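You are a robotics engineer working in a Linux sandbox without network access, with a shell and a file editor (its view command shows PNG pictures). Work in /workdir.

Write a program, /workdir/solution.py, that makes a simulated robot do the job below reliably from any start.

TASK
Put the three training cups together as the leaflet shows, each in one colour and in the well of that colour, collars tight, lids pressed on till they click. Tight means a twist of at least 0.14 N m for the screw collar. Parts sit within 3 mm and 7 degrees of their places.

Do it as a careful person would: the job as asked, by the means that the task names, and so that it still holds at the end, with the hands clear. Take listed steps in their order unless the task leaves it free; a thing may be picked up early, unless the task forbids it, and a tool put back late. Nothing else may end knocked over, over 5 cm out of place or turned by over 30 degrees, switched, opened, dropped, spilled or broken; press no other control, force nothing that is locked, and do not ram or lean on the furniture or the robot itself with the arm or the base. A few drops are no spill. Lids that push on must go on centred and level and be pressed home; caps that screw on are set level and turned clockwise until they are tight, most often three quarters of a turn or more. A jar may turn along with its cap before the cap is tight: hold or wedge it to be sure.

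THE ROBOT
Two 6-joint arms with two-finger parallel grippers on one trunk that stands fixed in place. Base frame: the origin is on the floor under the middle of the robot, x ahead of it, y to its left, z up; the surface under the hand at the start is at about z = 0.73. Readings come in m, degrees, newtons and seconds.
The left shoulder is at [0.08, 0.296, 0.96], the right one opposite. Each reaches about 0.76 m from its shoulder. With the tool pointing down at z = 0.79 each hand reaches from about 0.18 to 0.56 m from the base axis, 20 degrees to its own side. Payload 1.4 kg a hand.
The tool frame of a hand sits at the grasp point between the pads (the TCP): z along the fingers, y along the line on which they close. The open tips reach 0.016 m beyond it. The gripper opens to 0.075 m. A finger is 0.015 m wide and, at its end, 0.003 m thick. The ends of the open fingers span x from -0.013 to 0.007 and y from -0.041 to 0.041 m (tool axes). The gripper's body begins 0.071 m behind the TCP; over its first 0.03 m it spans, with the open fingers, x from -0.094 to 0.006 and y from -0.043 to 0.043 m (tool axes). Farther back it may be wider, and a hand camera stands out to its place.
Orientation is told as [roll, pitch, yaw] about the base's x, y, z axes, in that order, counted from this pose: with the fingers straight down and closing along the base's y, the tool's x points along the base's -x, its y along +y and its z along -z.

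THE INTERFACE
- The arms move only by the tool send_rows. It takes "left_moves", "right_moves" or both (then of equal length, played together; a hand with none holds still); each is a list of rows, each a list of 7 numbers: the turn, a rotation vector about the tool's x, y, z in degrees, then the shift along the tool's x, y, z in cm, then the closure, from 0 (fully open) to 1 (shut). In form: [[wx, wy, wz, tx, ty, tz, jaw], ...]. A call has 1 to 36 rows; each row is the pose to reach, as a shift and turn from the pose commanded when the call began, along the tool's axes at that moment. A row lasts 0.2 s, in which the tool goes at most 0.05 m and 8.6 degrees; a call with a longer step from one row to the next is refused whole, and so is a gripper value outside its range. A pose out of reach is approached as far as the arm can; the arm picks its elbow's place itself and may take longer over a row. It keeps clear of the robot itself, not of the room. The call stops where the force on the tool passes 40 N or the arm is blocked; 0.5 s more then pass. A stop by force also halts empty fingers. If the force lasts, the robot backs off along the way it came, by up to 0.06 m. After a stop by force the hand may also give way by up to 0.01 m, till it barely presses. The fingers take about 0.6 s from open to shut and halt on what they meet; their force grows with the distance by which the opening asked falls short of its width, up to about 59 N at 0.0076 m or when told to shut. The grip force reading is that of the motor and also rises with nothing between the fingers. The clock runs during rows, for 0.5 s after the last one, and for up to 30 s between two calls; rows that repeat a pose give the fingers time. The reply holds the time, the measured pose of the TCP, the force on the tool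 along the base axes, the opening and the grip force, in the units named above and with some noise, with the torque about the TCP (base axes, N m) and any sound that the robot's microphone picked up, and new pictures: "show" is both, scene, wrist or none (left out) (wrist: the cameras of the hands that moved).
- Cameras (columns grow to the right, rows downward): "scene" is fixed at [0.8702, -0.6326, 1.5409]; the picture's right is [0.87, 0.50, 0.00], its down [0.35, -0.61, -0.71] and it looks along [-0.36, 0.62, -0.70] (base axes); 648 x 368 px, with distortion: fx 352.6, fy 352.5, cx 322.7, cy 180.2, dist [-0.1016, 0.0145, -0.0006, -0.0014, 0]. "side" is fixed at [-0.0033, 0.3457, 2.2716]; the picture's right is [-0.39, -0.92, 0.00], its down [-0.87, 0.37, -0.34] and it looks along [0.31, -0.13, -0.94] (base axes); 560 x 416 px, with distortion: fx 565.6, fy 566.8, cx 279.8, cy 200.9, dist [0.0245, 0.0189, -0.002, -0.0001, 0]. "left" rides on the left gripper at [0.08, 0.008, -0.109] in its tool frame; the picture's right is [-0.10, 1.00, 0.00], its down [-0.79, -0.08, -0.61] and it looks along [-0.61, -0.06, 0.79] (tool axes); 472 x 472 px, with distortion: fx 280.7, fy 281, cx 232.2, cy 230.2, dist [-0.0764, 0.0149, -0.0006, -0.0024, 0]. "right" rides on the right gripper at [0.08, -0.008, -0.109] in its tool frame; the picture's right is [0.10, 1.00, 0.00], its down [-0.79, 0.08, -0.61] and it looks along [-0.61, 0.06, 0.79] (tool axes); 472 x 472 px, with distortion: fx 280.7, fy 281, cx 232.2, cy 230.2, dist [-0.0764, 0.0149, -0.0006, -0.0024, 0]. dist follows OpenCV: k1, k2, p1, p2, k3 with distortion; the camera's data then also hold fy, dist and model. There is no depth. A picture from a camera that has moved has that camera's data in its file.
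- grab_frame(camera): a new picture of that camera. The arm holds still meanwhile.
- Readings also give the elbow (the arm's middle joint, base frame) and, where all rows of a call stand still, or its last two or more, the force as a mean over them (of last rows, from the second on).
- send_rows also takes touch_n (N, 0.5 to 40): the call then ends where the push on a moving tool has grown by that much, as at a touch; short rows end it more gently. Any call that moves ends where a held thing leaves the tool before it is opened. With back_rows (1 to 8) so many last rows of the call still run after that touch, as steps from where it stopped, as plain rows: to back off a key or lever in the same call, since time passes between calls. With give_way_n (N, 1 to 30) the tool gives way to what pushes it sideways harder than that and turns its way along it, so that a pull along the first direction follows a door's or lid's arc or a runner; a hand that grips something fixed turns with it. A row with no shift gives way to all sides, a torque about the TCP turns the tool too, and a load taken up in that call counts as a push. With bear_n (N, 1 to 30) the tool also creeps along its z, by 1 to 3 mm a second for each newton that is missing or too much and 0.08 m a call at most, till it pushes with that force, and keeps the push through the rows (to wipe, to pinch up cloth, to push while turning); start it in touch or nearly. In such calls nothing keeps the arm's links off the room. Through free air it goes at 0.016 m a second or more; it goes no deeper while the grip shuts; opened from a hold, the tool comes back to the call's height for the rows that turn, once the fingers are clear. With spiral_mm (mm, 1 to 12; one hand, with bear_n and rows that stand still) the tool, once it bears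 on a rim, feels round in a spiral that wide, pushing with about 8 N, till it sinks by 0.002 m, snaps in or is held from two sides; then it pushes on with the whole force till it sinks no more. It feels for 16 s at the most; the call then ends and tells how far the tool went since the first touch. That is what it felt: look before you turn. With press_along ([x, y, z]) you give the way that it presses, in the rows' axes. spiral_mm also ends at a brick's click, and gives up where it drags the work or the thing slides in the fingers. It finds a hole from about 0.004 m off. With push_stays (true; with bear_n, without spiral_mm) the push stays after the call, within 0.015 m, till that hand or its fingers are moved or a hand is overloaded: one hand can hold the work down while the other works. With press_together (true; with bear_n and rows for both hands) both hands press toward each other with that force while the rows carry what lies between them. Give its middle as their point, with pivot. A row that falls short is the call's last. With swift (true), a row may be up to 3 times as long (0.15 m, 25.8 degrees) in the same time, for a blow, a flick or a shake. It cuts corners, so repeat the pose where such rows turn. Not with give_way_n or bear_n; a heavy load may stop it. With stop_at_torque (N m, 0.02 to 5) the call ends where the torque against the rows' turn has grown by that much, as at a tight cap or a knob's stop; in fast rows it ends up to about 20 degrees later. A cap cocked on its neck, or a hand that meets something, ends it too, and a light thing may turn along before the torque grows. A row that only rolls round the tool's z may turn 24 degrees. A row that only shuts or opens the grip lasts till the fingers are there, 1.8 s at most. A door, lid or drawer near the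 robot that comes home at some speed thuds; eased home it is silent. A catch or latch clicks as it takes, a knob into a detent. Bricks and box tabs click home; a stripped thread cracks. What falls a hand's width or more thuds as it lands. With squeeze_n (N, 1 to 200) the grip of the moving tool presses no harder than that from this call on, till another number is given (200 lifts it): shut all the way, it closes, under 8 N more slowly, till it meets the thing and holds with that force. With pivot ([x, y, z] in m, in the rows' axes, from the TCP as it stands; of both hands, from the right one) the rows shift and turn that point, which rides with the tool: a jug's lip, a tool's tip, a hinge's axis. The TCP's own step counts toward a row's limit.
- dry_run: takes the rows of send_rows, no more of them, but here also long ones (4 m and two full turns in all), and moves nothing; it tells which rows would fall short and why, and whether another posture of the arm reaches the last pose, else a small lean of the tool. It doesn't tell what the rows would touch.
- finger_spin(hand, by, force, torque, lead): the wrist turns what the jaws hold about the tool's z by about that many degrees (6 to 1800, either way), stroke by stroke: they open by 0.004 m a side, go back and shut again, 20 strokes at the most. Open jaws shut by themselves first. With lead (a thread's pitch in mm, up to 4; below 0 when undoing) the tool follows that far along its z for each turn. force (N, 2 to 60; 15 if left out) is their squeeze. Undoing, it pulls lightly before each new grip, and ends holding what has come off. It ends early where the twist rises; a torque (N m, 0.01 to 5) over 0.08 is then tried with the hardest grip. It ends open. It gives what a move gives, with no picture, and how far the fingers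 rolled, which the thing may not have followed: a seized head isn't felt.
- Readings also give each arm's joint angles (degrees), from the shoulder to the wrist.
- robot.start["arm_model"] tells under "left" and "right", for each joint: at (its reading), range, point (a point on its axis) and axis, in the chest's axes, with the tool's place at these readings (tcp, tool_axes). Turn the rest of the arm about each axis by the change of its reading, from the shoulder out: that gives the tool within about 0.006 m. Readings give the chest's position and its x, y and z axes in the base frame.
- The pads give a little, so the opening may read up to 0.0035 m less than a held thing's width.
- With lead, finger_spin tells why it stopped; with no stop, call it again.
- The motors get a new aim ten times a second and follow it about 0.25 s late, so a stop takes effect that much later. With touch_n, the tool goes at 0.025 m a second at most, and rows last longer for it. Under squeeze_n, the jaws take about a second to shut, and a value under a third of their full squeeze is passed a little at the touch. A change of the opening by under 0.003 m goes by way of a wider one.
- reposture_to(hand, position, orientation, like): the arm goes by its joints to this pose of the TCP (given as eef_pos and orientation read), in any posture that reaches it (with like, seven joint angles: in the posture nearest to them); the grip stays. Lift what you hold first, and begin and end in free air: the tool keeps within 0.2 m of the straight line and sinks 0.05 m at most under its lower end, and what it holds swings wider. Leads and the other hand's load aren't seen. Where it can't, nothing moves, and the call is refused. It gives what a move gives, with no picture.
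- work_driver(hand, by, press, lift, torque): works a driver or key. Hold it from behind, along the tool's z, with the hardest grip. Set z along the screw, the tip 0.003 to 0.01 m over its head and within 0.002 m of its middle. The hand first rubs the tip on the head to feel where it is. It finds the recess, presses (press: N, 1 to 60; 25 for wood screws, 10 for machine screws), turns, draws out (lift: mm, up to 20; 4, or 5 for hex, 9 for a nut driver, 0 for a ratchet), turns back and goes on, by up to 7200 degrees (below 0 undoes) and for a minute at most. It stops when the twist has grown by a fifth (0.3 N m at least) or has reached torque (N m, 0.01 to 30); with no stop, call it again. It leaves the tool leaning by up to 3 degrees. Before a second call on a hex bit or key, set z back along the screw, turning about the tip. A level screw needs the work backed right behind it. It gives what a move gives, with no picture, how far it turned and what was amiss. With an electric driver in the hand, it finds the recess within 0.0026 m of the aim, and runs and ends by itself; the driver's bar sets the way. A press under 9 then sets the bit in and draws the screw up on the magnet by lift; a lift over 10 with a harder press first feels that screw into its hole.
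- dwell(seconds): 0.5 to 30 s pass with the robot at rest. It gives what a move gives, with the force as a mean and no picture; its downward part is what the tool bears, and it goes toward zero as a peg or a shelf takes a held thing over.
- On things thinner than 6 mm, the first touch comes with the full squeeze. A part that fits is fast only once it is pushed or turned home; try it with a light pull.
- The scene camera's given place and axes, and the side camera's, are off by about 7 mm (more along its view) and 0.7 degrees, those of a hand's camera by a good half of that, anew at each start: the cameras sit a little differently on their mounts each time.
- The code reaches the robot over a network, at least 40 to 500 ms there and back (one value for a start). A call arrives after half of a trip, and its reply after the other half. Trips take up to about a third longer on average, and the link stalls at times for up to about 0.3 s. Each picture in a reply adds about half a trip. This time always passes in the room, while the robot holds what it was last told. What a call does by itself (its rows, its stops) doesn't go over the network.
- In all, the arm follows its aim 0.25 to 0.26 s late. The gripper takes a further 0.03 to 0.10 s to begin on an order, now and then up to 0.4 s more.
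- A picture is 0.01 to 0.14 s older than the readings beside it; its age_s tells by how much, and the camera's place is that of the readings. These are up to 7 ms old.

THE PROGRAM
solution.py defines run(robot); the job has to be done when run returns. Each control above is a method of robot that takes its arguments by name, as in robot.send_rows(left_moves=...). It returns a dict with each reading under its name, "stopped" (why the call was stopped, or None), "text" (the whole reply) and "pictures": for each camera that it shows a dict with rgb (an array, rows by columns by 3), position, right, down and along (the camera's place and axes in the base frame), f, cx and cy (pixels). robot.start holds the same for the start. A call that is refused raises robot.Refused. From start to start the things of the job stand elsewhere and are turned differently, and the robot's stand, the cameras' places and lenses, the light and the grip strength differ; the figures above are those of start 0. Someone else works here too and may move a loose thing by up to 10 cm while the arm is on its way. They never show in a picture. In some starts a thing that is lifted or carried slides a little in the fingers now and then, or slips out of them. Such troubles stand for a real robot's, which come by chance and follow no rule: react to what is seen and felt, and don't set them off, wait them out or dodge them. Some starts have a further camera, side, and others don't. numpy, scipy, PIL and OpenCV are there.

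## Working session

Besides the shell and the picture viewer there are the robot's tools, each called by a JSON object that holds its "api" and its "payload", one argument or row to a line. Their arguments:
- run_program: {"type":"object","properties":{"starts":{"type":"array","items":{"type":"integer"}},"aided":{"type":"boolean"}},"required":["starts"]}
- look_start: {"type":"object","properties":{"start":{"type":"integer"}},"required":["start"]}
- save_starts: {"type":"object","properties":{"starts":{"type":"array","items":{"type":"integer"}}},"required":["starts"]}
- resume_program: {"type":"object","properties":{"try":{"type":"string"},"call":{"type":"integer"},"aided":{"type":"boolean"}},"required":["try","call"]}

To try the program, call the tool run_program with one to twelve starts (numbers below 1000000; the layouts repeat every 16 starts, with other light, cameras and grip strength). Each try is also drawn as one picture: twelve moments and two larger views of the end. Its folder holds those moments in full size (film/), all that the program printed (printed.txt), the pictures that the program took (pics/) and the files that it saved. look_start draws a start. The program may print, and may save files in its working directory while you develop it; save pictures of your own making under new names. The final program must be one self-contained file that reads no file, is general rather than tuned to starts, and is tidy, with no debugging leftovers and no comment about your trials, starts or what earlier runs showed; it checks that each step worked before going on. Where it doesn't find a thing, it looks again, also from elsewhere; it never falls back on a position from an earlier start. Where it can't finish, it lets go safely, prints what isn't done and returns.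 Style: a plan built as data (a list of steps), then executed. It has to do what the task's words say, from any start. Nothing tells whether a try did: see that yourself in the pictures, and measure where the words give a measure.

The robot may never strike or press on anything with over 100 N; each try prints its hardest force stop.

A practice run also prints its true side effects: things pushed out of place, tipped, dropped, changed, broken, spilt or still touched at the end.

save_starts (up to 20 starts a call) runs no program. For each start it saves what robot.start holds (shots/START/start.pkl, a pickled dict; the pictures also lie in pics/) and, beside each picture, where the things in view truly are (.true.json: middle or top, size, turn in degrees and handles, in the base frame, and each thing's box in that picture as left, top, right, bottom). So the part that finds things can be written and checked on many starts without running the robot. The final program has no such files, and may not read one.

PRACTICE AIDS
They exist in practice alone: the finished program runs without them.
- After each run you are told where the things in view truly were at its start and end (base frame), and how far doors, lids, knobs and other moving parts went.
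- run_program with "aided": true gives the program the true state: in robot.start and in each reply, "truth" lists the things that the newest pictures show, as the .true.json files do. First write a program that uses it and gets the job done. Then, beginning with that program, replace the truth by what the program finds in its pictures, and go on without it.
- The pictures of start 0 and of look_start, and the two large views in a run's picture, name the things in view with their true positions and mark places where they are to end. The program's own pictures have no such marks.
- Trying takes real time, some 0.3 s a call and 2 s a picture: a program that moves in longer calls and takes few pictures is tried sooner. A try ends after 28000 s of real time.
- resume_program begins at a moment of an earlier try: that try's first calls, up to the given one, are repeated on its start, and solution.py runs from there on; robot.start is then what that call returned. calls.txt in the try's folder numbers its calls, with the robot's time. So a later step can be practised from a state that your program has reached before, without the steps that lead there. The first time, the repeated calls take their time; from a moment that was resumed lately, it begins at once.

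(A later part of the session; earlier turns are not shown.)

```bash
cd /workdir && cat src/p2_shapes.py src/p3_vision.py
```

```text
# ---------------------------------------------------------------- shapes

RAY_STEPS = np.linspace(0, 1, 48, dtype=np.float32) ** 1.3


def circle(count):
    angles = (np.arange(count) + 0.5) * 2 * math.pi / count
    return np.c_[np.cos(angles), np.sin(angles), np.zeros(count)]


def along(a, b, spacing):
    """Evenly spaced points between a and b."""
    count = max(1, round(np.linalg.norm(b - a) / spacing))
    return a + (b - a) * (np.arange(count)[:, None] + 0.5) / count


def box_points(low, high, spacing):
    """Points on the faces of a box."""
    ticks = [np.linspace(a, b, int((b - a) / spacing) + 2) for a, b in zip(low, high)]
    grid = np.stack(np.meshgrid(*ticks), -1).reshape(-1, 3)
    return grid[(np.isclose(grid, low) | np.isclose(grid, high)).any(1)]


class Shape:
    """A solid of revolution about z from its (radius, height) profile, with optional handles."""
    CELL = 0.25 * MM
    TUBE = 4 * MM

    def __init__(self, profile, handle=()):
        self.profile = np.array(profile, float) * MM
        self.handle = np.array(handle, float).reshape(-1, 2) * MM
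        ends = np.roll(self.profile, -1, 0)
        normals = unit((ends - self.profile)[:, ::-1] * (1, -1))
        self.section = np.zeros((520, 160), np.uint8)
        corners = np.round((self.profile + (0, 0.01)) / self.CELL * 16).astype(np.int32)
        cv2.fillPoly(self.section, [corners], 1, shift=4)

        out, rims, flanks = circle(56), [], []
        for i, (radius, height) in enumerate(self.profile):
            before, after = normals[i - 1], normals[i]
            if radius > MM:
                convex = before[0] * after[1] > before[1] * after[0]
                rims.append(np.c_[radius * out + height * UP, before[0] * out + before[1] * UP,
                                  after[0] * out + after[1] * UP, cross(UP, out),
                                  np.tile([convex, before @ after < 0.5], (len(out), 1))])
            if after[0] > 0.2:
                flanks += [[*point, *after, sign] for sign in (1, -1)
                           for point in along(self.profile[i], ends[i], 3 * MM)]
        self.rims, self.flanks = np.concatenate(rims), np.array(flanks)

        tubes = [[0, sign * y, z, 0, sign * (b - a)[0], (b - a)[1]] for sign in (1, -1)
                 for a, b in zip(self.handle, self.handle[1:]) for y, z in along(a, b, 3 * MM)]
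        self.tubes = np.array(tubes).reshape(-1, 6)
        sketch = np.full((200, 160), 255, np.uint8)
        cv2.polylines(sketch, [np.round((self.handle + (0, 0.08)) * 2000).astype(np.int32)], False, 0)
        self.tube_distance = cv2.distanceTransform(sketch, cv2.DIST_L2, 5) / 2000

        self.cloud = self.surface(4 * MM)
        self.centre = UP * (self.cloud[:, 2].min() + self.cloud[:, 2].max()) / 2
        self.radius = np.linalg.norm(self.cloud - self.centre, axis=1).max() + MM

    def surface(self, spacing):
        patches = []
        for a, b in zip(self.profile, np.roll(self.profile, -1, 0)):
            if a[0] + b[0] > MM:
                for radius, height in np.r_[[a], along(a, b, spacing)]:
                    patches.append(radius * circle(int(2 * math.pi * radius / spacing) + 1) + height * UP)
        for a, b in zip(self.handle, self.handle[1:]):
            normal = unit(np.array([0, a[1] - b[1], b[0] - a[0]]))
            hoop = self.TUBE * circle(int(0.026 / spacing)) @ np.array([(1, 0, 0), normal, (0, 0, 0)])
            for y, z in along(a, b + unit(b - a) * 3 * MM, spacing):
                patches += [(hoop + (0, y, z)) * (1, sign, 1) for sign in (1, -1)]
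        return np.concatenate(patches)

    def contains(self, x, y, z):
        column = np.minimum(np.sqrt(x * x + y * y) / self.CELL + 0.5, 159).astype(int)
        solid = self.section[np.clip((z + 0.01) / self.CELL + 0.5, 0, 519).astype(int), column] > 0
        if len(self.handle):
            gap = self.tube_distance[np.clip((z + 0.08) * 2000 + 0.5, 0, 199).astype(int),
                                     np.minimum(np.abs(y) * 2000 + 0.5, 159).astype(int)]
            solid |= gap * gap + x * x < (self.TUBE - 0.4 * MM) ** 2
        return solid

    def outline(self, eye, colour):
        """Edge points that face the eye: places, tangents, normals, silhouette flags, colours."""
        point, before, after, tangent, (convex, sharp) = *np.split(self.rims[:, :12], 4, 1), self.rims[:, 12:].T > 0
        first, second = (((eye - point) * normal).sum(1) > 0 for normal in (before, after))
        grazed = convex & (first != second)
        rims = np.c_[point, tangent, unit(before + after), grazed][grazed | (sharp & first & second)]

        radius, height, out, up, sign = self.flanks.T
        cos = (radius - up * (eye[2] - height) / out) / max(math.hypot(eye[0], eye[1]), 1e-6)
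        angle = math.atan2(eye[1], eye[0]) + sign * np.arccos(np.clip(cos, -1, 1))
        x, y = np.cos(angle), np.sin(angle)
        flanks = np.c_[radius * x, radius * y, height, -up * x, -up * y, out,
                       out * x, out * y, up, np.ones(len(x))][np.abs(cos) < 1]

        point, tangent = self.tubes[:, :3], unit(self.tubes[:, 3:])
        normal = unit(cross(tangent, eye - point))
        tubes = [np.c_[point + self.TUBE * n, tangent, n, np.ones(len(n))] for n in (normal, -normal)]
        rows = np.concatenate([rims, flanks, *tubes])
        return rows[:, :3], rows[:, 3:6], rows[:, 6:9], rows[:, 9] > 0, np.full(len(rows), colour)


class HolderShape:
    """The wooden holder: three wells, each with a coloured floor and a coloured dot."""
    HALF = np.array([42 * MM, 145 * MM])
    TOP, FLOOR, WELL, PITCH = 27 * MM, 7.4 * MM, 27 * MM, 95 * MM
    handle = ()

    def __init__(self):
        rows = []
        for colour in (TEAL, YELLOW, PINK):
            well = self.well(colour)
            for centre, radius, count, tint in ((well * (1, 1, 0) + self.TOP * UP, self.WELL, 48, -1),
                                                (well + 0.1 * MM * UP, 20 * MM, 40, colour),
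                                                ((-34.3 * MM, well[1], self.TOP + 0.1 * MM), 4.7 * MM, 16, colour)):
                out = circle(count)
                rows.append(np.c_[centre + radius * out, cross(UP, out), out if tint >= 0 else -out,
                                  np.full(count, tint)])
        for out in np.array([(1, 0, 0), (-1, 0, 0), (0, 1, 0), (0, -1, 0)], float):
            middle = out * np.r_[self.HALF, 0] + self.TOP * UP
            half = cross(UP, out) * np.r_[self.HALF - 15 * MM, 0]
            rows.append(np.array([[*point, *unit(half), *out, -1]
                                  for point in along(middle - half, middle + half, 6 * MM)]))
        self.rows = np.concatenate(rows)
        self.cloud = box_points(np.r_[-self.HALF, 0], np.r_[self.HALF, self.TOP], 6 * MM)
        self.centre, self.radius = UP * self.TOP / 2, 0.152

    def well(self, colour):
        return np.array([0, self.PITCH * (1 - colour), self.FLOOR])

    def contains(self, x, y, z):
        aside = y - np.clip(np.round(y / self.PITCH), -1, 1) * self.PITCH
        hollow = (x * x + aside * aside < self.WELL ** 2) & (z > self.FLOOR)
        return (np.abs(x) < self.HALF[0]) & (np.abs(y) < self.HALF[1]) & (z > 0) & (z < self.TOP) & ~hollow

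    def outline(self, eye, colour):
        rows = self.rows
        return rows[:, :3], rows[:, 3:6], rows[:, 6:9], rows[:, 9] >= 0, rows[:, 9].astype(int)


def blocks(shape, starts, directions, length=1.0):
    """Which of the rays, given in the shape's frame, run into it."""
    middle = ((shape.centre - starts) * directions).sum(1)
    square = shape.radius ** 2 - ((shape.centre - starts) ** 2).sum(1) + middle ** 2
    half = np.sqrt(np.maximum(square, 0))
    near, far = np.maximum(middle - half, 0.8 * MM), np.minimum(middle + half, length)
    hit = (square > 0) & (far > near)
    if hit.any():
        first = (starts[hit] + near[hit, None] * directions[hit]).T.astype(np.float32)
        run = ((far - near)[hit, None] * directions[hit]).T.astype(np.float32)
        hit[hit] = shape.contains(*(first[..., None] + run[..., None] * RAY_STEPS)).any(1)
    return hit


SHAPES = {
    "cup": Shape([(0, 0), (24, 0), (25.9, 2.5), (25.9, 80.1), (21.1, 80), (21.1, 83), (21.7, 85), (21.7, 95.3),
                  (20.8, 97.8), (18.3, 97.8), (18.3, 3), (0, 3)]),
    "ring": Shape([(22.2, 0), (28, 0), (28, 4.1), (22.2, 4.1)],
                  [(30, 0.2), (45.5, -1.4), (50.4, -17.9), (50.3, -25.2), (43.5, -51)]),
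    "spout": Shape([(0, 0), (16, 0), (16, 6.3), (21, 6.3), (21, 7.4), (12.7, 7.4), (12.6, 17.4), (8, 24),
                    (7.4, 34.4), (6.4, 36.5), (3.5, 38), (0, 38)]),
    "collar": Shape([(22, 0), (26.2, 0), (26.3, 17.2), (20.7, 17.2), (20.6, 25.2), (13.5, 25.1),
                     (13.4, 16), (22, 16)]),
    "lid": Shape([(22, 0), (24.9, 0), (24.9, 26.2), (24, 29.7), (22.2, 32.4), (19.3, 34.4), (15.9, 35),
                  (0, 35), (0, 32), (22, 29)]),
    "peg": Shape([(0, 0), (25.5, 0), (25.5, 55), (21, 55), (21, 62), (0, 62)]),
    "floor": Shape([(0, 0), (20, 0), (20, 1), (0, 1)]),
    "holder": HolderShape(),
}
ASSEMBLY = ("cup", "ring", "spout", "collar", "lid")
FALLEN_RING = 65 * DEG

# Ways a part may lie: tilt, number of directions to try, over which angle, and whether it is usual.
LIES = {
    "cup": ((0, 1, 360, True), (90, 24, 360, False)),
    "ring": ((0, 18, 180, True), (65, 36, 360, True), (180, 18, 180, False)),
    "spout": ((0, 1, 360, True), (22, 6, 360, True), (115, 12, 360, False)),
    "collar": ((0, 1, 360, True), (20, 6, 360, True), (90, 12, 360, False), (180, 1, 360, False)),
    "lid": ((0, 1, 360, True), (20, 6, 360, True), (90, 12, 360, False), (180, 1, 360, False)),
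}


def resting(kind, tilt, heading, level, x=0.0, y=0.0):
    """Pose of a part that touches the given level, its middle over (x, y)."""
    shape, axes = SHAPES[kind], turn((0, 0, heading)) @ turn((0, tilt, 0))
    middle = axes @ shape.centre
    return frame(axes, (x - middle[0], y - middle[1], level - (shape.cloud @ axes[2]).min()))


# ---------------------------------------------------------------- pictures

# A finger's outline as the hand camera sees it (tool axes; y counts from the pad).
FINGER = np.array([(6, 23.7, -50), (5.8, 7.6, -10.7), (6.2, 2.5, 16), (5.5, 0, 16),
                   (-6.5, 0, 16), (-35.7, 0, -25), (-70, 0, -50)]) * MM
GRIPPER_BODY_ROW = 0.71
EDGE_NOISE = 0.6
BOARD_CHROMA = np.array([0.11, -0.19])
GLARE = 243

Outline = namedtuple("Outline", "pose points tangents outwards silhouette colours")
Edges = namedtuple("Edges", "points rays normals weights silhouette counted")
Match = namedtuple("Match", "pose quality count information pull middle")


def soft_step(x):
    return 1 / (1 + np.exp(-np.clip(x, -30, 30)))


def sample(image, places):
    places = places.astype(np.float32)
    return cv2.remap(image, places[..., 0], places[..., 1], cv2.INTER_LINEAR, borderMode=cv2.BORDER_REPLICATE)


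def finger_outline(opening, sign):
    return (FINGER + (0, opening / 2, 0)) * (1, sign, 1)


def peak_offsets(strength, score, steps):
    """For each row: the sub-pixel place of its best scoring peak, and that peak's column."""
    rows, best = np.arange(len(score)), score.argmax(1)
    before, top, after = (strength[rows, best + k] for k in range(3))
    bend = np.minimum(before - 2 * top + after, -1e-6)
    return steps[best] + 0.5 * np.clip(0.5 * (before - after) / bend, -0.5, 0.5), best


class View:
    """One picture of a hand camera, with the readings that belong to it."""

    def __init__(self, reply, side):
        picture = reply["pictures"][side]
        self.side, self.reading = side, tool_reading(reply, side)
        self.opening = reply[side + "_gripper_width"]
        self.rgb = np.asarray(picture["rgb"], np.float32)
        self.height, self.width = self.rgb.shape[:2]
        self.focal = picture["f"]
        self.matrix = np.array([[self.focal, 0, picture["cx"]],
                                [0, picture.get("fy", self.focal), picture["cy"]], [0, 0, 1]])
        self.distortion = np.array(picture.get("dist", np.zeros(5)), float)
        u, _, v = np.linalg.svd(np.c_[picture["right"], picture["down"], picture["along"]])
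        self.stated_mount = inverse(self.reading) @ frame(u @ v, picture["position"])
        self.camera = self.hidden = self.colours = None
        red, green, blue = cv2.split(np.log(cv2.GaussianBlur(self.rgb, (0, 0), 0.6) + 12))
        self.chroma = cv2.merge([red - green, blue - green])

    def classify(self, board_chroma):
        """How teal, yellow, pink and white each pixel is; above zero means it has that colour."""
        red, blue = cv2.split(self.chroma + np.float32(BOARD_CHROMA - board_chroma))
        pink = red + 0.9 * blue
        self.colours = cv2.merge([np.minimum(-pink, 0.15 - red) - 0.27, -blue - 1.25 * np.maximum(red, 0) - 0.22,
                                  pink - 0.25, 2 * (0.085 - cv2.magnitude(red - 0.045, blue + 0.055))])

    def mask(self, colour):
        mask = (self.colours[..., colour] > 0) & (self.hidden == 0)
        if colour == WHITE:
            mask &= (self.rgb[..., 1] > 45) & (self.rgb[..., 0] < GLARE)
            mask = cv2.morphologyEx(mask.astype(np.uint8), cv2.MORPH_OPEN, np.ones((4, 4), np.uint8)) > 0
        return mask

    def pixels(self, points):
        """Pixel places of points in the camera's frame."""
        depth = np.maximum(points[:, 2], MM)
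        x, y = np.clip(points[:, 0] / depth, -1.6, 1.6), np.clip(points[:, 1] / depth, -1.6, 1.6)
        k1, k2, p1, p2, k3 = self.distortion
        square = x * x + y * y
        gain = 1 + square * (k1 + square * (k2 + square * k3))
        bent = np.stack([x * gain + 2 * p1 * x * y + p2 * (square + 2 * x * x),
                         y * gain + 2 * p2 * x * y + p1 * (square + 2 * y * y)], 1)
        return bent * np.diag(self.matrix)[:2] + self.matrix[:2, 2]

    def project(self, points):
        return self.pixels(carry(inverse(self.camera), points))

    def rays(self, pixels):
        """Points at depth 1 (x and y only) behind the pixels."""
        flat = np.asarray(pixels, float).reshape(-1, 1, 2)
        return cv2.undistortPointsIter(flat, self.matrix, self.distortion, None, None, (3, 12, 1e-6)).reshape(-1, 2)

    def on_level(self, pixel, level):
        """Where the pixel's ray meets a level; far away if it never does."""
        ray = self.camera[:3, :3] @ np.r_[self.rays(pixel)[0], 1]
        return self.camera[:3, 3] + ray * (level - self.camera[2, 3]) / min(ray[2], -0.01)

    def hide_gripper(self, mount):
        self.hidden = np.zeros((self.height, self.width), np.uint8)
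        self.hidden[int(GRIPPER_BODY_ROW * self.height):] = 1
        for sign in (1, -1):
            corners = self.pixels(carry(inverse(mount), finger_outline(self.opening, sign)))
            cv2.fillPoly(self.hidden, [np.round(corners).astype(np.int32)], 1)
        self.hidden = cv2.dilate(self.hidden, np.ones((5, 5), np.uint8))

    def shows(self, points):
        """Which points, in the camera's frame, lie in the picture and clear of the gripper."""
        pixels = self.pixels(points)
        shown = (points[:, 2] > 0.03) & (pixels > 3).all(1) & (pixels < (self.width - 4, self.height - 4)).all(1)
        shown[shown] = self.hidden[pixels[shown, 1].astype(int), pixels[shown, 0].astype(int)] == 0
        return shown

    def profiles(self, image, pixels, normals, steps):
        """Values of the image across each edge, averaged a little along it."""
        places = pixels[:, None] + steps[:, None] * normals[:, None]
        aside = (normals[:, ::-1] * (1, -1))[:, None]
        return (sample(image, places) + sample(image, places + aside) + sample(image, places - aside)) / 3

    def lines(self, pixels, normals):
        """Edge lines through the pixels, undistorted: their rays and their normals in pixels."""
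        rays = self.rays(pixels)
        run = unit(self.rays(pixels + normals[:, ::-1] * (1, -1)) - rays)
        return rays, run[:, ::-1] * (-self.focal, self.focal)

    def outline(self, shape, colour, pose, others):
        """The part of the shape's outline that nothing hides."""
        local = inverse(self.camera) @ pose
        eye = inverse(local)[:3, 3]
        outline = shape.outline(eye, colour)
        shown = self.shows(carry(local, outline[0]))
        point, tangent, normal, silhouette, tint = (column[shown] for column in outline)
        sight = unit(eye - point)
        out = unit(cross(tangent, sight))
        out *= np.sign((out * normal).sum(1))[:, None]
        seen = ~blocks(shape, point + 0.5 * MM * (out + sight) + 0.3 * MM * normal, sight)
        for other, other_colour, other_pose in others:
            into = inverse(other_pose) @ pose
            back = sight @ into[:3, :3].T
            for margin in (-MM, MM):
                seen[seen] = ~blocks(other, carry(into, (point + margin * out)[seen]), back[seen], np.linalg.norm(eye))
            if other_colour == colour:
                edge = seen & silhouette
                silhouette[edge] = ~blocks(other, carry(into, (point + MM * out)[edge]), -back[edge])
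        if colour is not None:
            edge = seen & silhouette
            silhouette[edge] = ~blocks(shape, (point + 1.2 * MM * out)[edge], -sight[edge])
        return Outline(pose, *(column[seen] for column in (point, tangent, out, silhouette, tint)))

    def edges(self, outline, pose, reach):
        """Picture edges within `reach` pixels of the outline, put at the pose."""
        _, point, tangent, out, silhouette, tint = outline
        if len(point) < 12:
            return None
        local = inverse(self.camera) @ pose
        pixels = self.pixels(carry(local, point))
        normals = unit(self.pixels(carry(local, point + 0.1 * MM * tangent)) - pixels)[:, ::-1] * (1, -1)
        normals *= np.sign((normals * (self.pixels(carry(local, point + 0.1 * MM * out)) - pixels)).sum(1))[:, None]
        steps = np.arange(-reach - 2, reach + 2.01, 0.5)
        colours = self.profiles(self.rgb, pixels, normals, steps)
        change = colours[:, 2:] - colours[:, :-2]
        change = np.linalg.norm(change - 0.45 * change.mean(2, keepdims=True), axis=2)
        strength = change[:, 2:-2] / 2 + (change[:, 1:-3] + change[:, 3:-1]) / 4
        rows = np.arange(len(point))
        member = sample(self.colours, pixels[:, None] + steps[:, None] * normals[:, None])[rows, :, tint]
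        inner, outer = member[:, :-8], member[:, 8:]
        if tint[0] == WHITE:
            fitting = np.where(silhouette[:, None], np.clip(0.45 + 4 * (inner - outer), 0.05, 1), 0.7)
            fitting *= soft_step((inner + 0.55) / 0.08)
        else:
            fitting = np.where(silhouette[:, None], np.clip(6 * (inner - outer), 0, 1) * soft_step((inner + 0.15) / 0.03),
                               soft_step(np.maximum(inner, outer) / 0.03))
            fitting[tint < 0] = 1
        middle = strength[:, 1:-1]
        fitting *= (middle >= strength[:, :-2]) & (middle > strength[:, 2:])
        steps = steps[4:-4]
        places, best = peak_offsets(strength, np.sqrt(middle) * fitting * np.exp(-0.5 * (steps / reach) ** 2), steps)
        top = middle[rows, best] ** 2
        weights = np.minimum(1.5 * fitting[rows, best], 1) * top / (top + 20)
        rays, normals = self.lines(pixels + places[:, None] * normals, normals)
        return Edges(point, rays, normals, weights, silhouette, np.where(silhouette, 1.0, 0.3))


def misfit(edges, pose, camera):
    """Pixel distances of the outline from its edges, and their slopes for a nudge of the pose."""
    arms = edges.points @ pose[:3, :3].T
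    seen = carry(inverse(camera), arms + pose[:3, 3])
    rays = seen[:, :2] / seen[:, 2:]
    slope = np.c_[edges.normals, -(rays * edges.normals).sum(1)] / seen[:, 2:] @ camera[:3, :3].T
    return ((rays - edges.rays) * edges.normals).sum(1), np.c_[slope, cross(arms, slope)]


def align(find_edges, pose, doubt, camera, reaches):
    """Move a pose, within its covariance `doubt`, until its outline lies on the picture's edges."""
    start, prior = pose, np.linalg.inv(doubt)
    for reach in reaches:
        edges = find_edges(pose, reach)
        if edges is None:
            return None
        for stage in range(4):
            error, slope = misfit(edges, pose, camera)
            width = 0.4 + reach / (2 + stage)
            weights = edges.weights * edges.counted / (EDGE_NOISE * (1 + (error / width) ** 2)) ** 2
            information, pull = slope.T @ (slope * weights[:, None]), -slope.T @ (weights * error)
            step = np.linalg.solve(information + prior, pull - prior @ offset(pose, start))
            pose, error, pull = nudge(pose, step), error + slope @ step, pull - information @ step
    found = edges.weights * np.exp(-0.5 * (error / 0.9) ** 2)
    return Match(pose, found @ edges.counted / edges.counted.sum(), edges.counted.sum(), information, pull,
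                 carry(pose, edges.points).mean(0))


def match_shape(view, shape, colour, pose, doubt, others, reaches):
    """Fit a shape to the picture; `others` are (shape, colour, pose) of what may hide it."""
    def sight(other, other_pose):
        ray = carry(other_pose, other.centre[None])[0] - view.camera[:3, 3]
        return unit(ray), math.asin(min(1.0, other.radius / np.linalg.norm(ray)))

    ray, size = sight(shape, pose)
    near = []
    for other in others:
        other_ray, other_size = sight(other[0], other[2])
        if ray @ other_ray > math.cos(size + other_size):
            near.append(other)
    outline = view.outline(shape, colour, pose, near)

    def find_edges(at, reach):
        nonlocal outline
        step = offset(at, outline.pose)
        if np.linalg.norm(step[:3]) > 4 * MM or np.linalg.norm(step[3:]) > 3 * DEG:
            outline = view.outline(shape, colour, at, near)
        return view.edges(outline, at, reach)

    return align(find_edges, pose, doubt, view.camera, reaches)


def find_mount(view):
    """The camera's true seat on its hand, from the outline of the fingers."""
    brightness = view.rgb.mean(2)
    points, tangents, signs = [], [], []
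    for sign in (1, -1):
        corners = finger_outline(view.opening, sign)[:-1]
        for a, b in zip(corners, corners[1:]):
            for point in along(a, b, 2.5 * MM):
                points.append(point)
                tangents.append(unit(b - a))
                signs.append(sign)
    points, tangents, signs = np.array(points), np.array(tangents), np.array(signs)

    def find_edges(tool, reach):
        pixels = view.pixels(carry(tool, points))
        normals = unit(view.pixels(carry(tool, points + 0.1 * MM * tangents)) - pixels)[:, ::-1] * (-1, 1)
        normals *= signs[:, None]
        steps = np.arange(-reach - 1, reach + 1.01, 0.5)
        values = view.profiles(brightness, pixels, normals, steps)
        rise = values[:, 2:] - values[:, :-2]
        middle, steps = rise[:, 1:-1], steps[2:-2]
        score = middle / (values[:, 2:-2] + 10) * (middle >= rise[:, 2:]) * (middle >= rise[:, :-2])
        places, best = peak_offsets(rise, score * np.exp(-0.5 * (steps / reach) ** 2), steps)
        top = np.maximum(middle[np.arange(len(best)), best], 0) ** 2
        rays, normals = view.lines(pixels + places[:, None] * normals, normals)
        return Edges(points, rays, normals, top / (top + 36), signs > 0, np.ones(len(points)))

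    tool = inverse(view.stated_mount)
    about = lever(tool[:3, 3])
    doubt = about @ spread(3 * MM, 4 * MM, 0.25 * DEG, 0.25 * DEG) @ about.T
    match = align(find_edges, tool, doubt, np.eye(4), (20, 16, 12, 8, 6, 4, 3, 3))
    return inverse(match.pose), match.quality


def stamp(view, shape, pose, corner, size, scale):
    """The shape's silhouette on a grid of `size` cells of `scale` pixels that begins at `corner`."""
    cells = np.clip((view.project(carry(pose, shape.cloud)) - corner) / scale + 0.5, 0, size - 1).astype(int)
    image = np.zeros((size, size), np.float32)
    image[cells[:, 1], cells[:, 0]] = 1
    image = cv2.morphologyEx(image, cv2.MORPH_CLOSE, np.ones((3, 3), np.uint8))
    return image * cv2.blur(image, (3, 3)) ** 1.5


def blobs(mask, least):
    """Middles and areas of the mask's patches, largest first."""
    joined = cv2.dilate(mask.astype(np.uint8), np.ones((3, 3), np.uint8))
    _, _, stats, middles = cv2.connectedComponentsWithStats(joined)
    areas = stats[:, cv2.CC_STAT_AREA]
    return [(middles[i], areas[i]) for i in np.argsort(-areas) if i > 0 and areas[i] >= least]


def likely_poses(view, pixel, mask, unknown, kinds):
    """(overlap, kind, pose) for each way a part may lie on the patch at `pixel`, best first."""
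    size, slack = 64, 11
    middle = view.on_level(pixel, BOARD_Z + 0.02)
    scale = 2.8 * MM * view.focal / carry(inverse(view.camera), middle[None])[0, 2]
    corner = pixel - scale * size / 2
    ticks = np.roll(np.arange(size), slack) * scale
    places = np.stack(np.meshgrid(ticks + corner[0], ticks + corner[1]), -1).astype(np.float32)
    patch = cv2.remap(mask.astype(np.float32), places, None, cv2.INTER_LINEAR)
    known = np.maximum(patch, 1 - cv2.remap(unknown.astype(np.float32), places, None, cv2.INTER_LINEAR, borderValue=1))
    patch, known = fft.rfft2(patch), fft.rfft2(known)
    guesses = []
    for kind in kinds:
        shape = SHAPES[kind]
        for tilt, count, span, usual in LIES[kind]:
            pose = resting(kind, tilt * DEG, 0, (TABLE_Z + BOARD_Z) / 2)
            level = carry(pose, shape.centre[None])[0, 2]
            poses = [spin(heading) @ pose for heading in np.arange(count) * span * DEG / count]
            place = shift(*view.on_level(pixel, level)[:2])
            stamps = np.array([stamp(view, shape, place @ pose, corner, size, scale) for pose in poses])
            halos = np.array([cv2.dilate(np.sign(image), np.ones((9, 9), np.uint8)) for image in stamps])
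            inner, outer = fft.rfft2(stamps).conj(), fft.rfft2(halos).conj()
            common, visible, around = (fft.irfft2(product)[:, :2 * slack + 1, :2 * slack + 1]
                                       for product in (patch * inner, known * inner, patch * outer))
            unseen = stamps.sum((1, 2), keepdims=True) - visible
            overlap = common / (visible + around - common + 0.25 * unseen + 5)
            for i in np.argsort(-overlap.max((1, 2)))[:2]:
                _, score, _, cell = cv2.minMaxLoc(overlap[i].copy())
                place = view.on_level(pixel + (np.array(cell) - slack) * scale, level)
                guesses.append((score * (1 if usual else 0.85), kind, shift(*place[:2]) @ poses[i]))
    return sorted(guesses, key=lambda guess: -guess[0])
```

```bash
cd /workdir && cat src/p4_world.py
```

```text
# ---------------------------------------------------------------- what is known of the world

GOOD_MATCH, SURE_MATCH = 0.55, 0.72

# The workplace, measured from where the holder stands at first.
BOARD_LOW, BOARD_HIGH = np.array([-0.06, -0.43]), np.array([0.22, 0.43])
BOARD_SAMPLES = np.array([(x, y, 0) for x in np.arange(-0.04, 0.2, 0.02) for y in np.arange(-0.4, 0.41, 0.02)])
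PEG_PLACES = [(0.145, y) for y in (-0.09, 0.0, 0.09)]


@dataclass(eq=False)
class Part:
    kind: str
    colour: int
    index: int
    pose: np.ndarray = None
    sightings: int = 0
    misses: int = 0
    trust: float = 0.0
    seen: Match = None
    fitted: bool = False

    @property
    def shape(self):
        return SHAPES[self.kind]

    @property
    def middle(self):
        return carry(self.pose, self.shape.centre[None])[0]

    @property
    def slot(self):
        start = 2 * ERROR_COUNT + 6 * self.index
        return slice(start, start + 6)

    def __str__(self):
        return self.kind if self.colour in (None, WHITE) else f"{COLOUR_NAMES[self.colour]} {self.kind}"


class World:
    """Kalman filter over both arms' reading errors and the poses of all parts."""

    def __init__(self):
        self.holder = Part("holder", None, 0)
        self.parts = [self.holder]
        for kind in ASSEMBLY:
            for colour in (TEAL, YELLOW, PINK):
                self.parts.append(Part(kind, WHITE if kind == "spout" else colour, len(self.parts)))
        self.errors = {side: ERROR_MEAN.copy() for side in SIDES}
        self.error_slot = {side: slice(i * ERROR_COUNT, (i + 1) * ERROR_COUNT) for i, side in enumerate(SIDES)}
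        self.mounts, self.last_reading = {}, {}
        self.board = None
        self.board_chromas = {side: [] for side in SIDES}
        self.held = None
        self.doubt = np.diag(np.r_[ERROR_SIZE, ERROR_SIZE, np.ones(6 * len(self.parts))] ** 2)

    def true_pose(self, side, reading):
        return nudge(reading, error_basis(side, reading) @ self.errors[side])

    def reading_for(self, side, pose):
        """What the arm reads when its tool is truly at the pose."""
        reading = pose
        for _ in range(3):
            reading = nudge(pose, -error_basis(side, reading) @ self.errors[side])
        return reading

    def loose(self):
        """The parts whose place is known and that no hand holds."""
        return [part for part in self.parts if part.pose is not None and part is not self.held]

    def missing(self):
        return [part for part in self.parts if part.pose is None]

    def pegs(self):
        return [] if self.board is None else [self.board @ shift(x, y) for x, y in PEG_PLACES]

    def well(self, colour):
        return self.holder.pose @ shift(*self.holder.shape.well(colour))

    def solids(self, *but):
        """(shape, colour, pose) of everything that can hide a part."""
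        return ([(part.shape, part.colour, part.pose) for part in self.parts
                 if part.pose is not None and part not in but]
                + [(SHAPES["peg"], -1, pose) for pose in self.pegs()])

    def in_work_area(self, point):
        x, y = point[:2] if self.board is None else (point - self.board[:3, 3])[:2] + (0.48, 0)
        return 0.18 < point[0] and x < 0.77 and -0.65 < y < 0.47

    def put(self, part, pose, doubt):
        """Forget what was known of the part and give it a new pose."""
        part.pose, part.misses, part.trust = pose, 0, 0.0
        self.doubt[part.slot, :] = self.doubt[:, part.slot] = 0
        self.doubt[part.slot, part.slot] = doubt

    def correct(self, rows, surprise):
        """Kalman update with measurements of unit variance."""
        gain = np.linalg.solve(rows @ self.doubt @ rows.T + np.eye(len(rows)), rows @ self.doubt).T
        step = gain @ surprise
        self.doubt -= gain @ rows @ self.doubt
        self.doubt = (self.doubt + self.doubt.T) / 2
        for side, slot in self.error_slot.items():
            self.errors[side] += step[slot]
        for part in self.loose():
            part.pose = nudge(part.pose, step[part.slot])

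    def aim(self, view):
        view.camera = self.true_pose(view.side, view.reading) @ self.mounts[view.side]

    def relative_rows(self, view, part):
        """How the state moves the part relative to the camera."""
        rows = np.zeros((6, len(self.doubt)))
        rows[:, part.slot] = np.eye(6)
        tcp = (view.camera @ inverse(self.mounts[view.side]))[:3, 3]
        rows[:, self.error_slot[view.side]] = -lever(part.pose[:3, 3] - tcp) @ error_basis(view.side, view.reading)
        return rows

    def measurement(self, view, part, match):
        """A match as rows and surprises of unit variance, allowing for the outline's own errors."""
        ray = match.middle - view.camera[:3, 3]
        depth, angle = (0.002, 0.15 * DEG) if part is self.holder else (0.006, 1.0 * DEG)
        floor = spread(0, 0, angle, angle)
        floor[:3, :3] = 0.0007 ** 2 * (ray @ ray) * np.eye(3) + depth ** 2 * np.outer(ray, ray)
        about = lever(match.pose[:3, 3] - match.middle)
        soften = np.eye(6) + match.information @ about @ floor @ about.T
        information, pull = np.linalg.solve(soften, match.information), np.linalg.solve(soften, match.pull)
        values, vectors = np.linalg.eigh((information + information.T) / 2)
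        root, vectors = np.sqrt(values[values > 1]), vectors[:, values > 1].T
        surprise = root * (vectors @ offset(match.pose, part.pose)) + vectors @ pull / root
        return root[:, None] * vectors @ self.relative_rows(view, part), surprise

    def disagreement(self, rows, surprise):
        return surprise @ np.linalg.solve(rows @ self.doubt @ rows.T + np.eye(len(rows)), surprise)

    def fuse(self, view, part, match):
        """Take a match in; if it disagrees with the estimate, the part has moved."""
        if self.disagreement(*self.measurement(view, part, match)) > 60:
            self.put(part, *self.at_rest(part.kind, match.pose))
            if self.disagreement(*self.measurement(view, part, match)) > 60:
                self.put(part, match.pose, spread(0.03, 8 * MM, 12 * DEG, 20 * DEG))
        self.correct(*self.measurement(view, part, match))
        self.aim(view)
        part.seen, part.misses, part.trust = match, 0, max(part.trust, match.quality)
        part.sightings += 1

    def ground(self, point, margin=0.0):
        """Height of what a thing at the point stands on; None within the margin of the board's edge."""
        if self.board is None:
            return None
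        place = carry(inverse(self.board), point[None])[0, :2]
        inside = min((place - BOARD_LOW).min(), (BOARD_HIGH - place).min())
        return None if abs(inside) < margin else BOARD_Z if inside > 0 else TABLE_Z

    def at_rest(self, kind, pose):
        """A rough pose made level where the part can only stand level, and its covariance."""
        level = turn((0, 0, heading_of(pose)))
        if kind == "holder":
            return frame(level, (*pose[:2, 3], BOARD_Z)), spread(0.05, 0.2 * MM, 0.05 * DEG, 20 * DEG)
        ground = self.ground(pose[:3, 3], 0.035)
        if kind != "ring" and ground and tilt_of(pose) < 25 * DEG and abs(pose[2, 3] - ground) < 0.02:
            return frame(level, (*pose[:2, 3], ground)), spread(0.03, 0.3 * MM, 0.3 * DEG, 20 * DEG)
        return pose, spread(0.03, 5 * MM, 12 * DEG, 20 * DEG)

    def wander(self, view):
        """The arm's remainder error fades with the way since its last picture."""
        step = offset(view.reading, self.last_reading.get(view.side, view.reading))
        self.last_reading[view.side] = view.reading
        keep = 0.9 * math.exp(-np.linalg.norm(step[:3]) / 0.15 - np.linalg.norm(step[3:]) / 0.7)
        end = self.error_slot[view.side].stop
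        rest = slice(end - 6, end)
        self.errors[view.side][-6:] *= keep
        self.doubt[rest, :] *= keep
        self.doubt[:, rest] *= keep
        self.doubt[rest, rest] += np.diag(ERROR_SIZE[-6:] ** 2) * (1 - keep ** 2)

    def share_in_view(self, view, part):
        return view.shows(carry(inverse(view.camera) @ part.pose, part.shape.cloud[::7])).mean()

    def track(self, view, part):
        """Find a known part again near its expected place."""
        rows = self.relative_rows(view, part)
        doubt = rows @ self.doubt @ rows.T
        distance = np.linalg.norm(part.middle - view.camera[:3, 3])
        blur = math.sqrt(np.trace(doubt[:3, :3]) / 3) * view.focal / distance
        others = self.solids(part)
        match = match_shape(view, part.shape, part.colour, part.pose, doubt + spread(MM, MM, DEG, 3 * DEG), others,
                            [reach for reach in (24, 16, 10, 6) if reach < 4 * blur] + [4, 2])
        if match is None or match.count < 30:
            return
        if match.quality < SURE_MATCH:
            wider = match_shape(view, part.shape, part.colour, part.pose,
                                doubt + spread(10 * MM, 4 * MM, 6 * DEG, 15 * DEG), others, (16, 10, 6, 4, 2))
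            if wider and wider.count > 30 and wider.quality > max(match.quality + 0.1, GOOD_MATCH + 0.1):
                match = wider
        if match.quality > GOOD_MATCH:
            self.fuse(view, part, match)
        elif distance < 0.45:
            part.trust = 0.0
            part.misses += match.quality < 0.4 and match.count > 45

    def find_holder(self, view):
        """Two coloured well floors at the right distance give the holder's pose."""
        shape = self.holder.shape
        floors = [(colour, view.on_level(pixel, BOARD_Z + shape.FLOOR)) for colour in (TEAL, YELLOW, PINK)
                  for pixel, _ in blobs(view.mask(colour), 120)[:6]]
        matches = []
        for first, a in floors:
            for second, b in floors:
                if second == first + 1 and abs(np.linalg.norm(a - b) / shape.PITCH - 1) < 0.2:
                    pose = (frame(turn((0, 0, math.atan2(b[0] - a[0], a[1] - b[1]))), (a + b) / 2)
                            @ shift(*-(shape.well(first) + shape.well(second)) / 2))
                    matches.append(match_shape(view, shape, None, pose, spread(0.02, 0.02, 4 * DEG, 6 * DEG),
                                               [], (14, 10, 7, 5, 3, 2)))
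        matches = [match for match in matches if match and match.quality > GOOD_MATCH and match.count > 120]
        if matches:
            best = max(matches, key=lambda match: match.quality)
            self.put(self.holder, *self.at_rest("holder", best.pose))
            self.correct(*self.measurement(view, self.holder, best))
            self.aim(view)
            self.track(view, self.holder)

    def silhouettes(self, view, solids):
        """Mask of the pixels that the solids cover."""
        mask = np.zeros((view.height, view.width), np.uint8)
        for shape, _, pose in solids:
            points = carry(inverse(view.camera) @ pose, shape.cloud)
            pixels = np.round(view.pixels(points[points[:, 2] > 0.03])).astype(np.int32)
            if len(pixels) > 3:
                cv2.fillConvexPoly(mask, cv2.convexHull(pixels), 1)
        return cv2.dilate(mask, np.ones((5, 5), np.uint8)) > 0

    def unsure(self, colour):
        """The parts of a colour that are missing or were never seen well where they are thought to be."""
        return [part for part in self.parts if part.colour == colour and part is not self.held and not part.fitted
                and (part.pose is None or part.trust < SURE_MATCH or part.sightings < 2 and not part.seen)]

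    def detect(self, view, colour):
        """Explain patches of one colour that no surely known part accounts for."""
        kinds = ("spout",) if colour == WHITE else ("cup", "ring", "collar", "lid")
        tried = []
        while self.unsure(colour) and len(tried) < 6:
            vague = self.unsure(colour)
            solids = self.solids(*vague)
            if self.holder.pose is not None and colour != WHITE:
                solids.append((SHAPES["floor"], colour, self.well(colour)))
            mask = view.mask(colour) & ~self.silhouettes(view, [solid for solid in solids if solid[1] == colour])
            fresh = []
            for pixel, area in blobs(mask, 80):
                place = view.on_level(pixel, BOARD_Z + 0.02)
                distance = np.linalg.norm(place - view.camera[:3, 3])
                if (self.in_work_area(place) and distance < 0.55 and area * (distance / view.focal / MM) ** 2 > 250
                        and all(np.linalg.norm(pixel - other) > 4 for other in tried)):
                    fresh.append(pixel)
            if not fresh:
                return
            tried.append(fresh[0])
            unknown = self.silhouettes(view, [solid for solid in solids if solid[0] is not self.holder.shape])
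            unknown |= (view.hidden > 0) | (view.rgb[..., 0] >= GLARE)
            found = self.explain(view, colour, likely_poses(view, fresh[0], mask, unknown, kinds), solids)
            if found:
                self.adopt(view, vague, *found)

    def explain(self, view, colour, guesses, solids):
        """The kind and match of the guess that fits the picture best, if any fits."""
        fits = []
        for overlap, kind, pose in guesses[:4]:
            if overlap > max(0.3, 0.75 * guesses[0][0]):
                pose, doubt = self.at_rest(kind, pose)
                match = match_shape(view, SHAPES[kind], colour, pose, doubt + spread(0, 3 * MM, DEG, 0),
                                    solids, (8, 6, 4, 3, 2))
                if match and match.count > 45 and match.quality > GOOD_MATCH + 0.05 and self.in_work_area(match.middle):
                    fits.append((match.quality + 0.3 * overlap, kind, match))
        return max(fits, key=lambda fit: fit[0])[1:] if fits else None

    def adopt(self, view, vague, kind, match):
        """Give a new find to an unsure part of its kind, unless that part explains the picture as well."""
        middle = carry(match.pose, SHAPES[kind].centre[None])[0]
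        gaps = {part: 0.15 if part.pose is None else np.linalg.norm(part.middle - middle) for part in vague}
        there = [part for part in vague if gaps[part] < 0.03]
        if any(part.seen and part.seen.quality > match.quality - 0.04 for part in there):
            return
        fitting = [part for part in vague if part.kind == kind and (part in there or not part.seen)]
        if fitting:
            for part in there:
                part.pose = None
            part = min(fitting, key=lambda part: gaps[part] + 0.2 * (part not in there and part.trust > 0))
            self.put(part, *self.at_rest(kind, match.pose))
            part.sightings = 0
            self.fuse(view, part, match)

    def balance(self, view):
        """Sort the picture's colours, with the pale board as the camera's colour reference."""
        chromas = self.board_chromas[view.side]
        if self.board is not None and self.held is None:
            points = carry(inverse(view.camera) @ self.board, BOARD_SAMPLES)
            pixels = view.pixels(points[view.shows(points)]).astype(int)
            found = view.chroma[pixels[:, 1], pixels[:, 0]]
            found = found[np.linalg.norm(found - BOARD_CHROMA, axis=1) < 0.15]
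            if len(found) > 60:
                chromas.append(np.median(found, 0))
        view.classify(np.median(chromas, 0) if chromas else BOARD_CHROMA)

    def observe(self, view):
        """Take in one picture: follow the known parts and search it for the missing ones."""
        view.hide_gripper(self.mounts[view.side])
        self.wander(view)
        self.aim(view)
        self.balance(view)
        for part in self.parts:
            part.seen = None
        if self.holder.pose is None:
            self.find_holder(view)
            if self.holder.seen and self.board is None:
                self.board = self.holder.pose
                self.balance(view)
        for part in sorted(self.loose(), key=lambda part: -part.sightings):
            if part.seen is None and self.share_in_view(view, part) > 0.25:
                self.track(view, part)
                if part.misses >= min(2, part.sightings):
                    part.pose, part.trust = None, 0.0
        for colour in (TEAL, YELLOW, PINK, WHITE):
            self.detect(view, colour)
```

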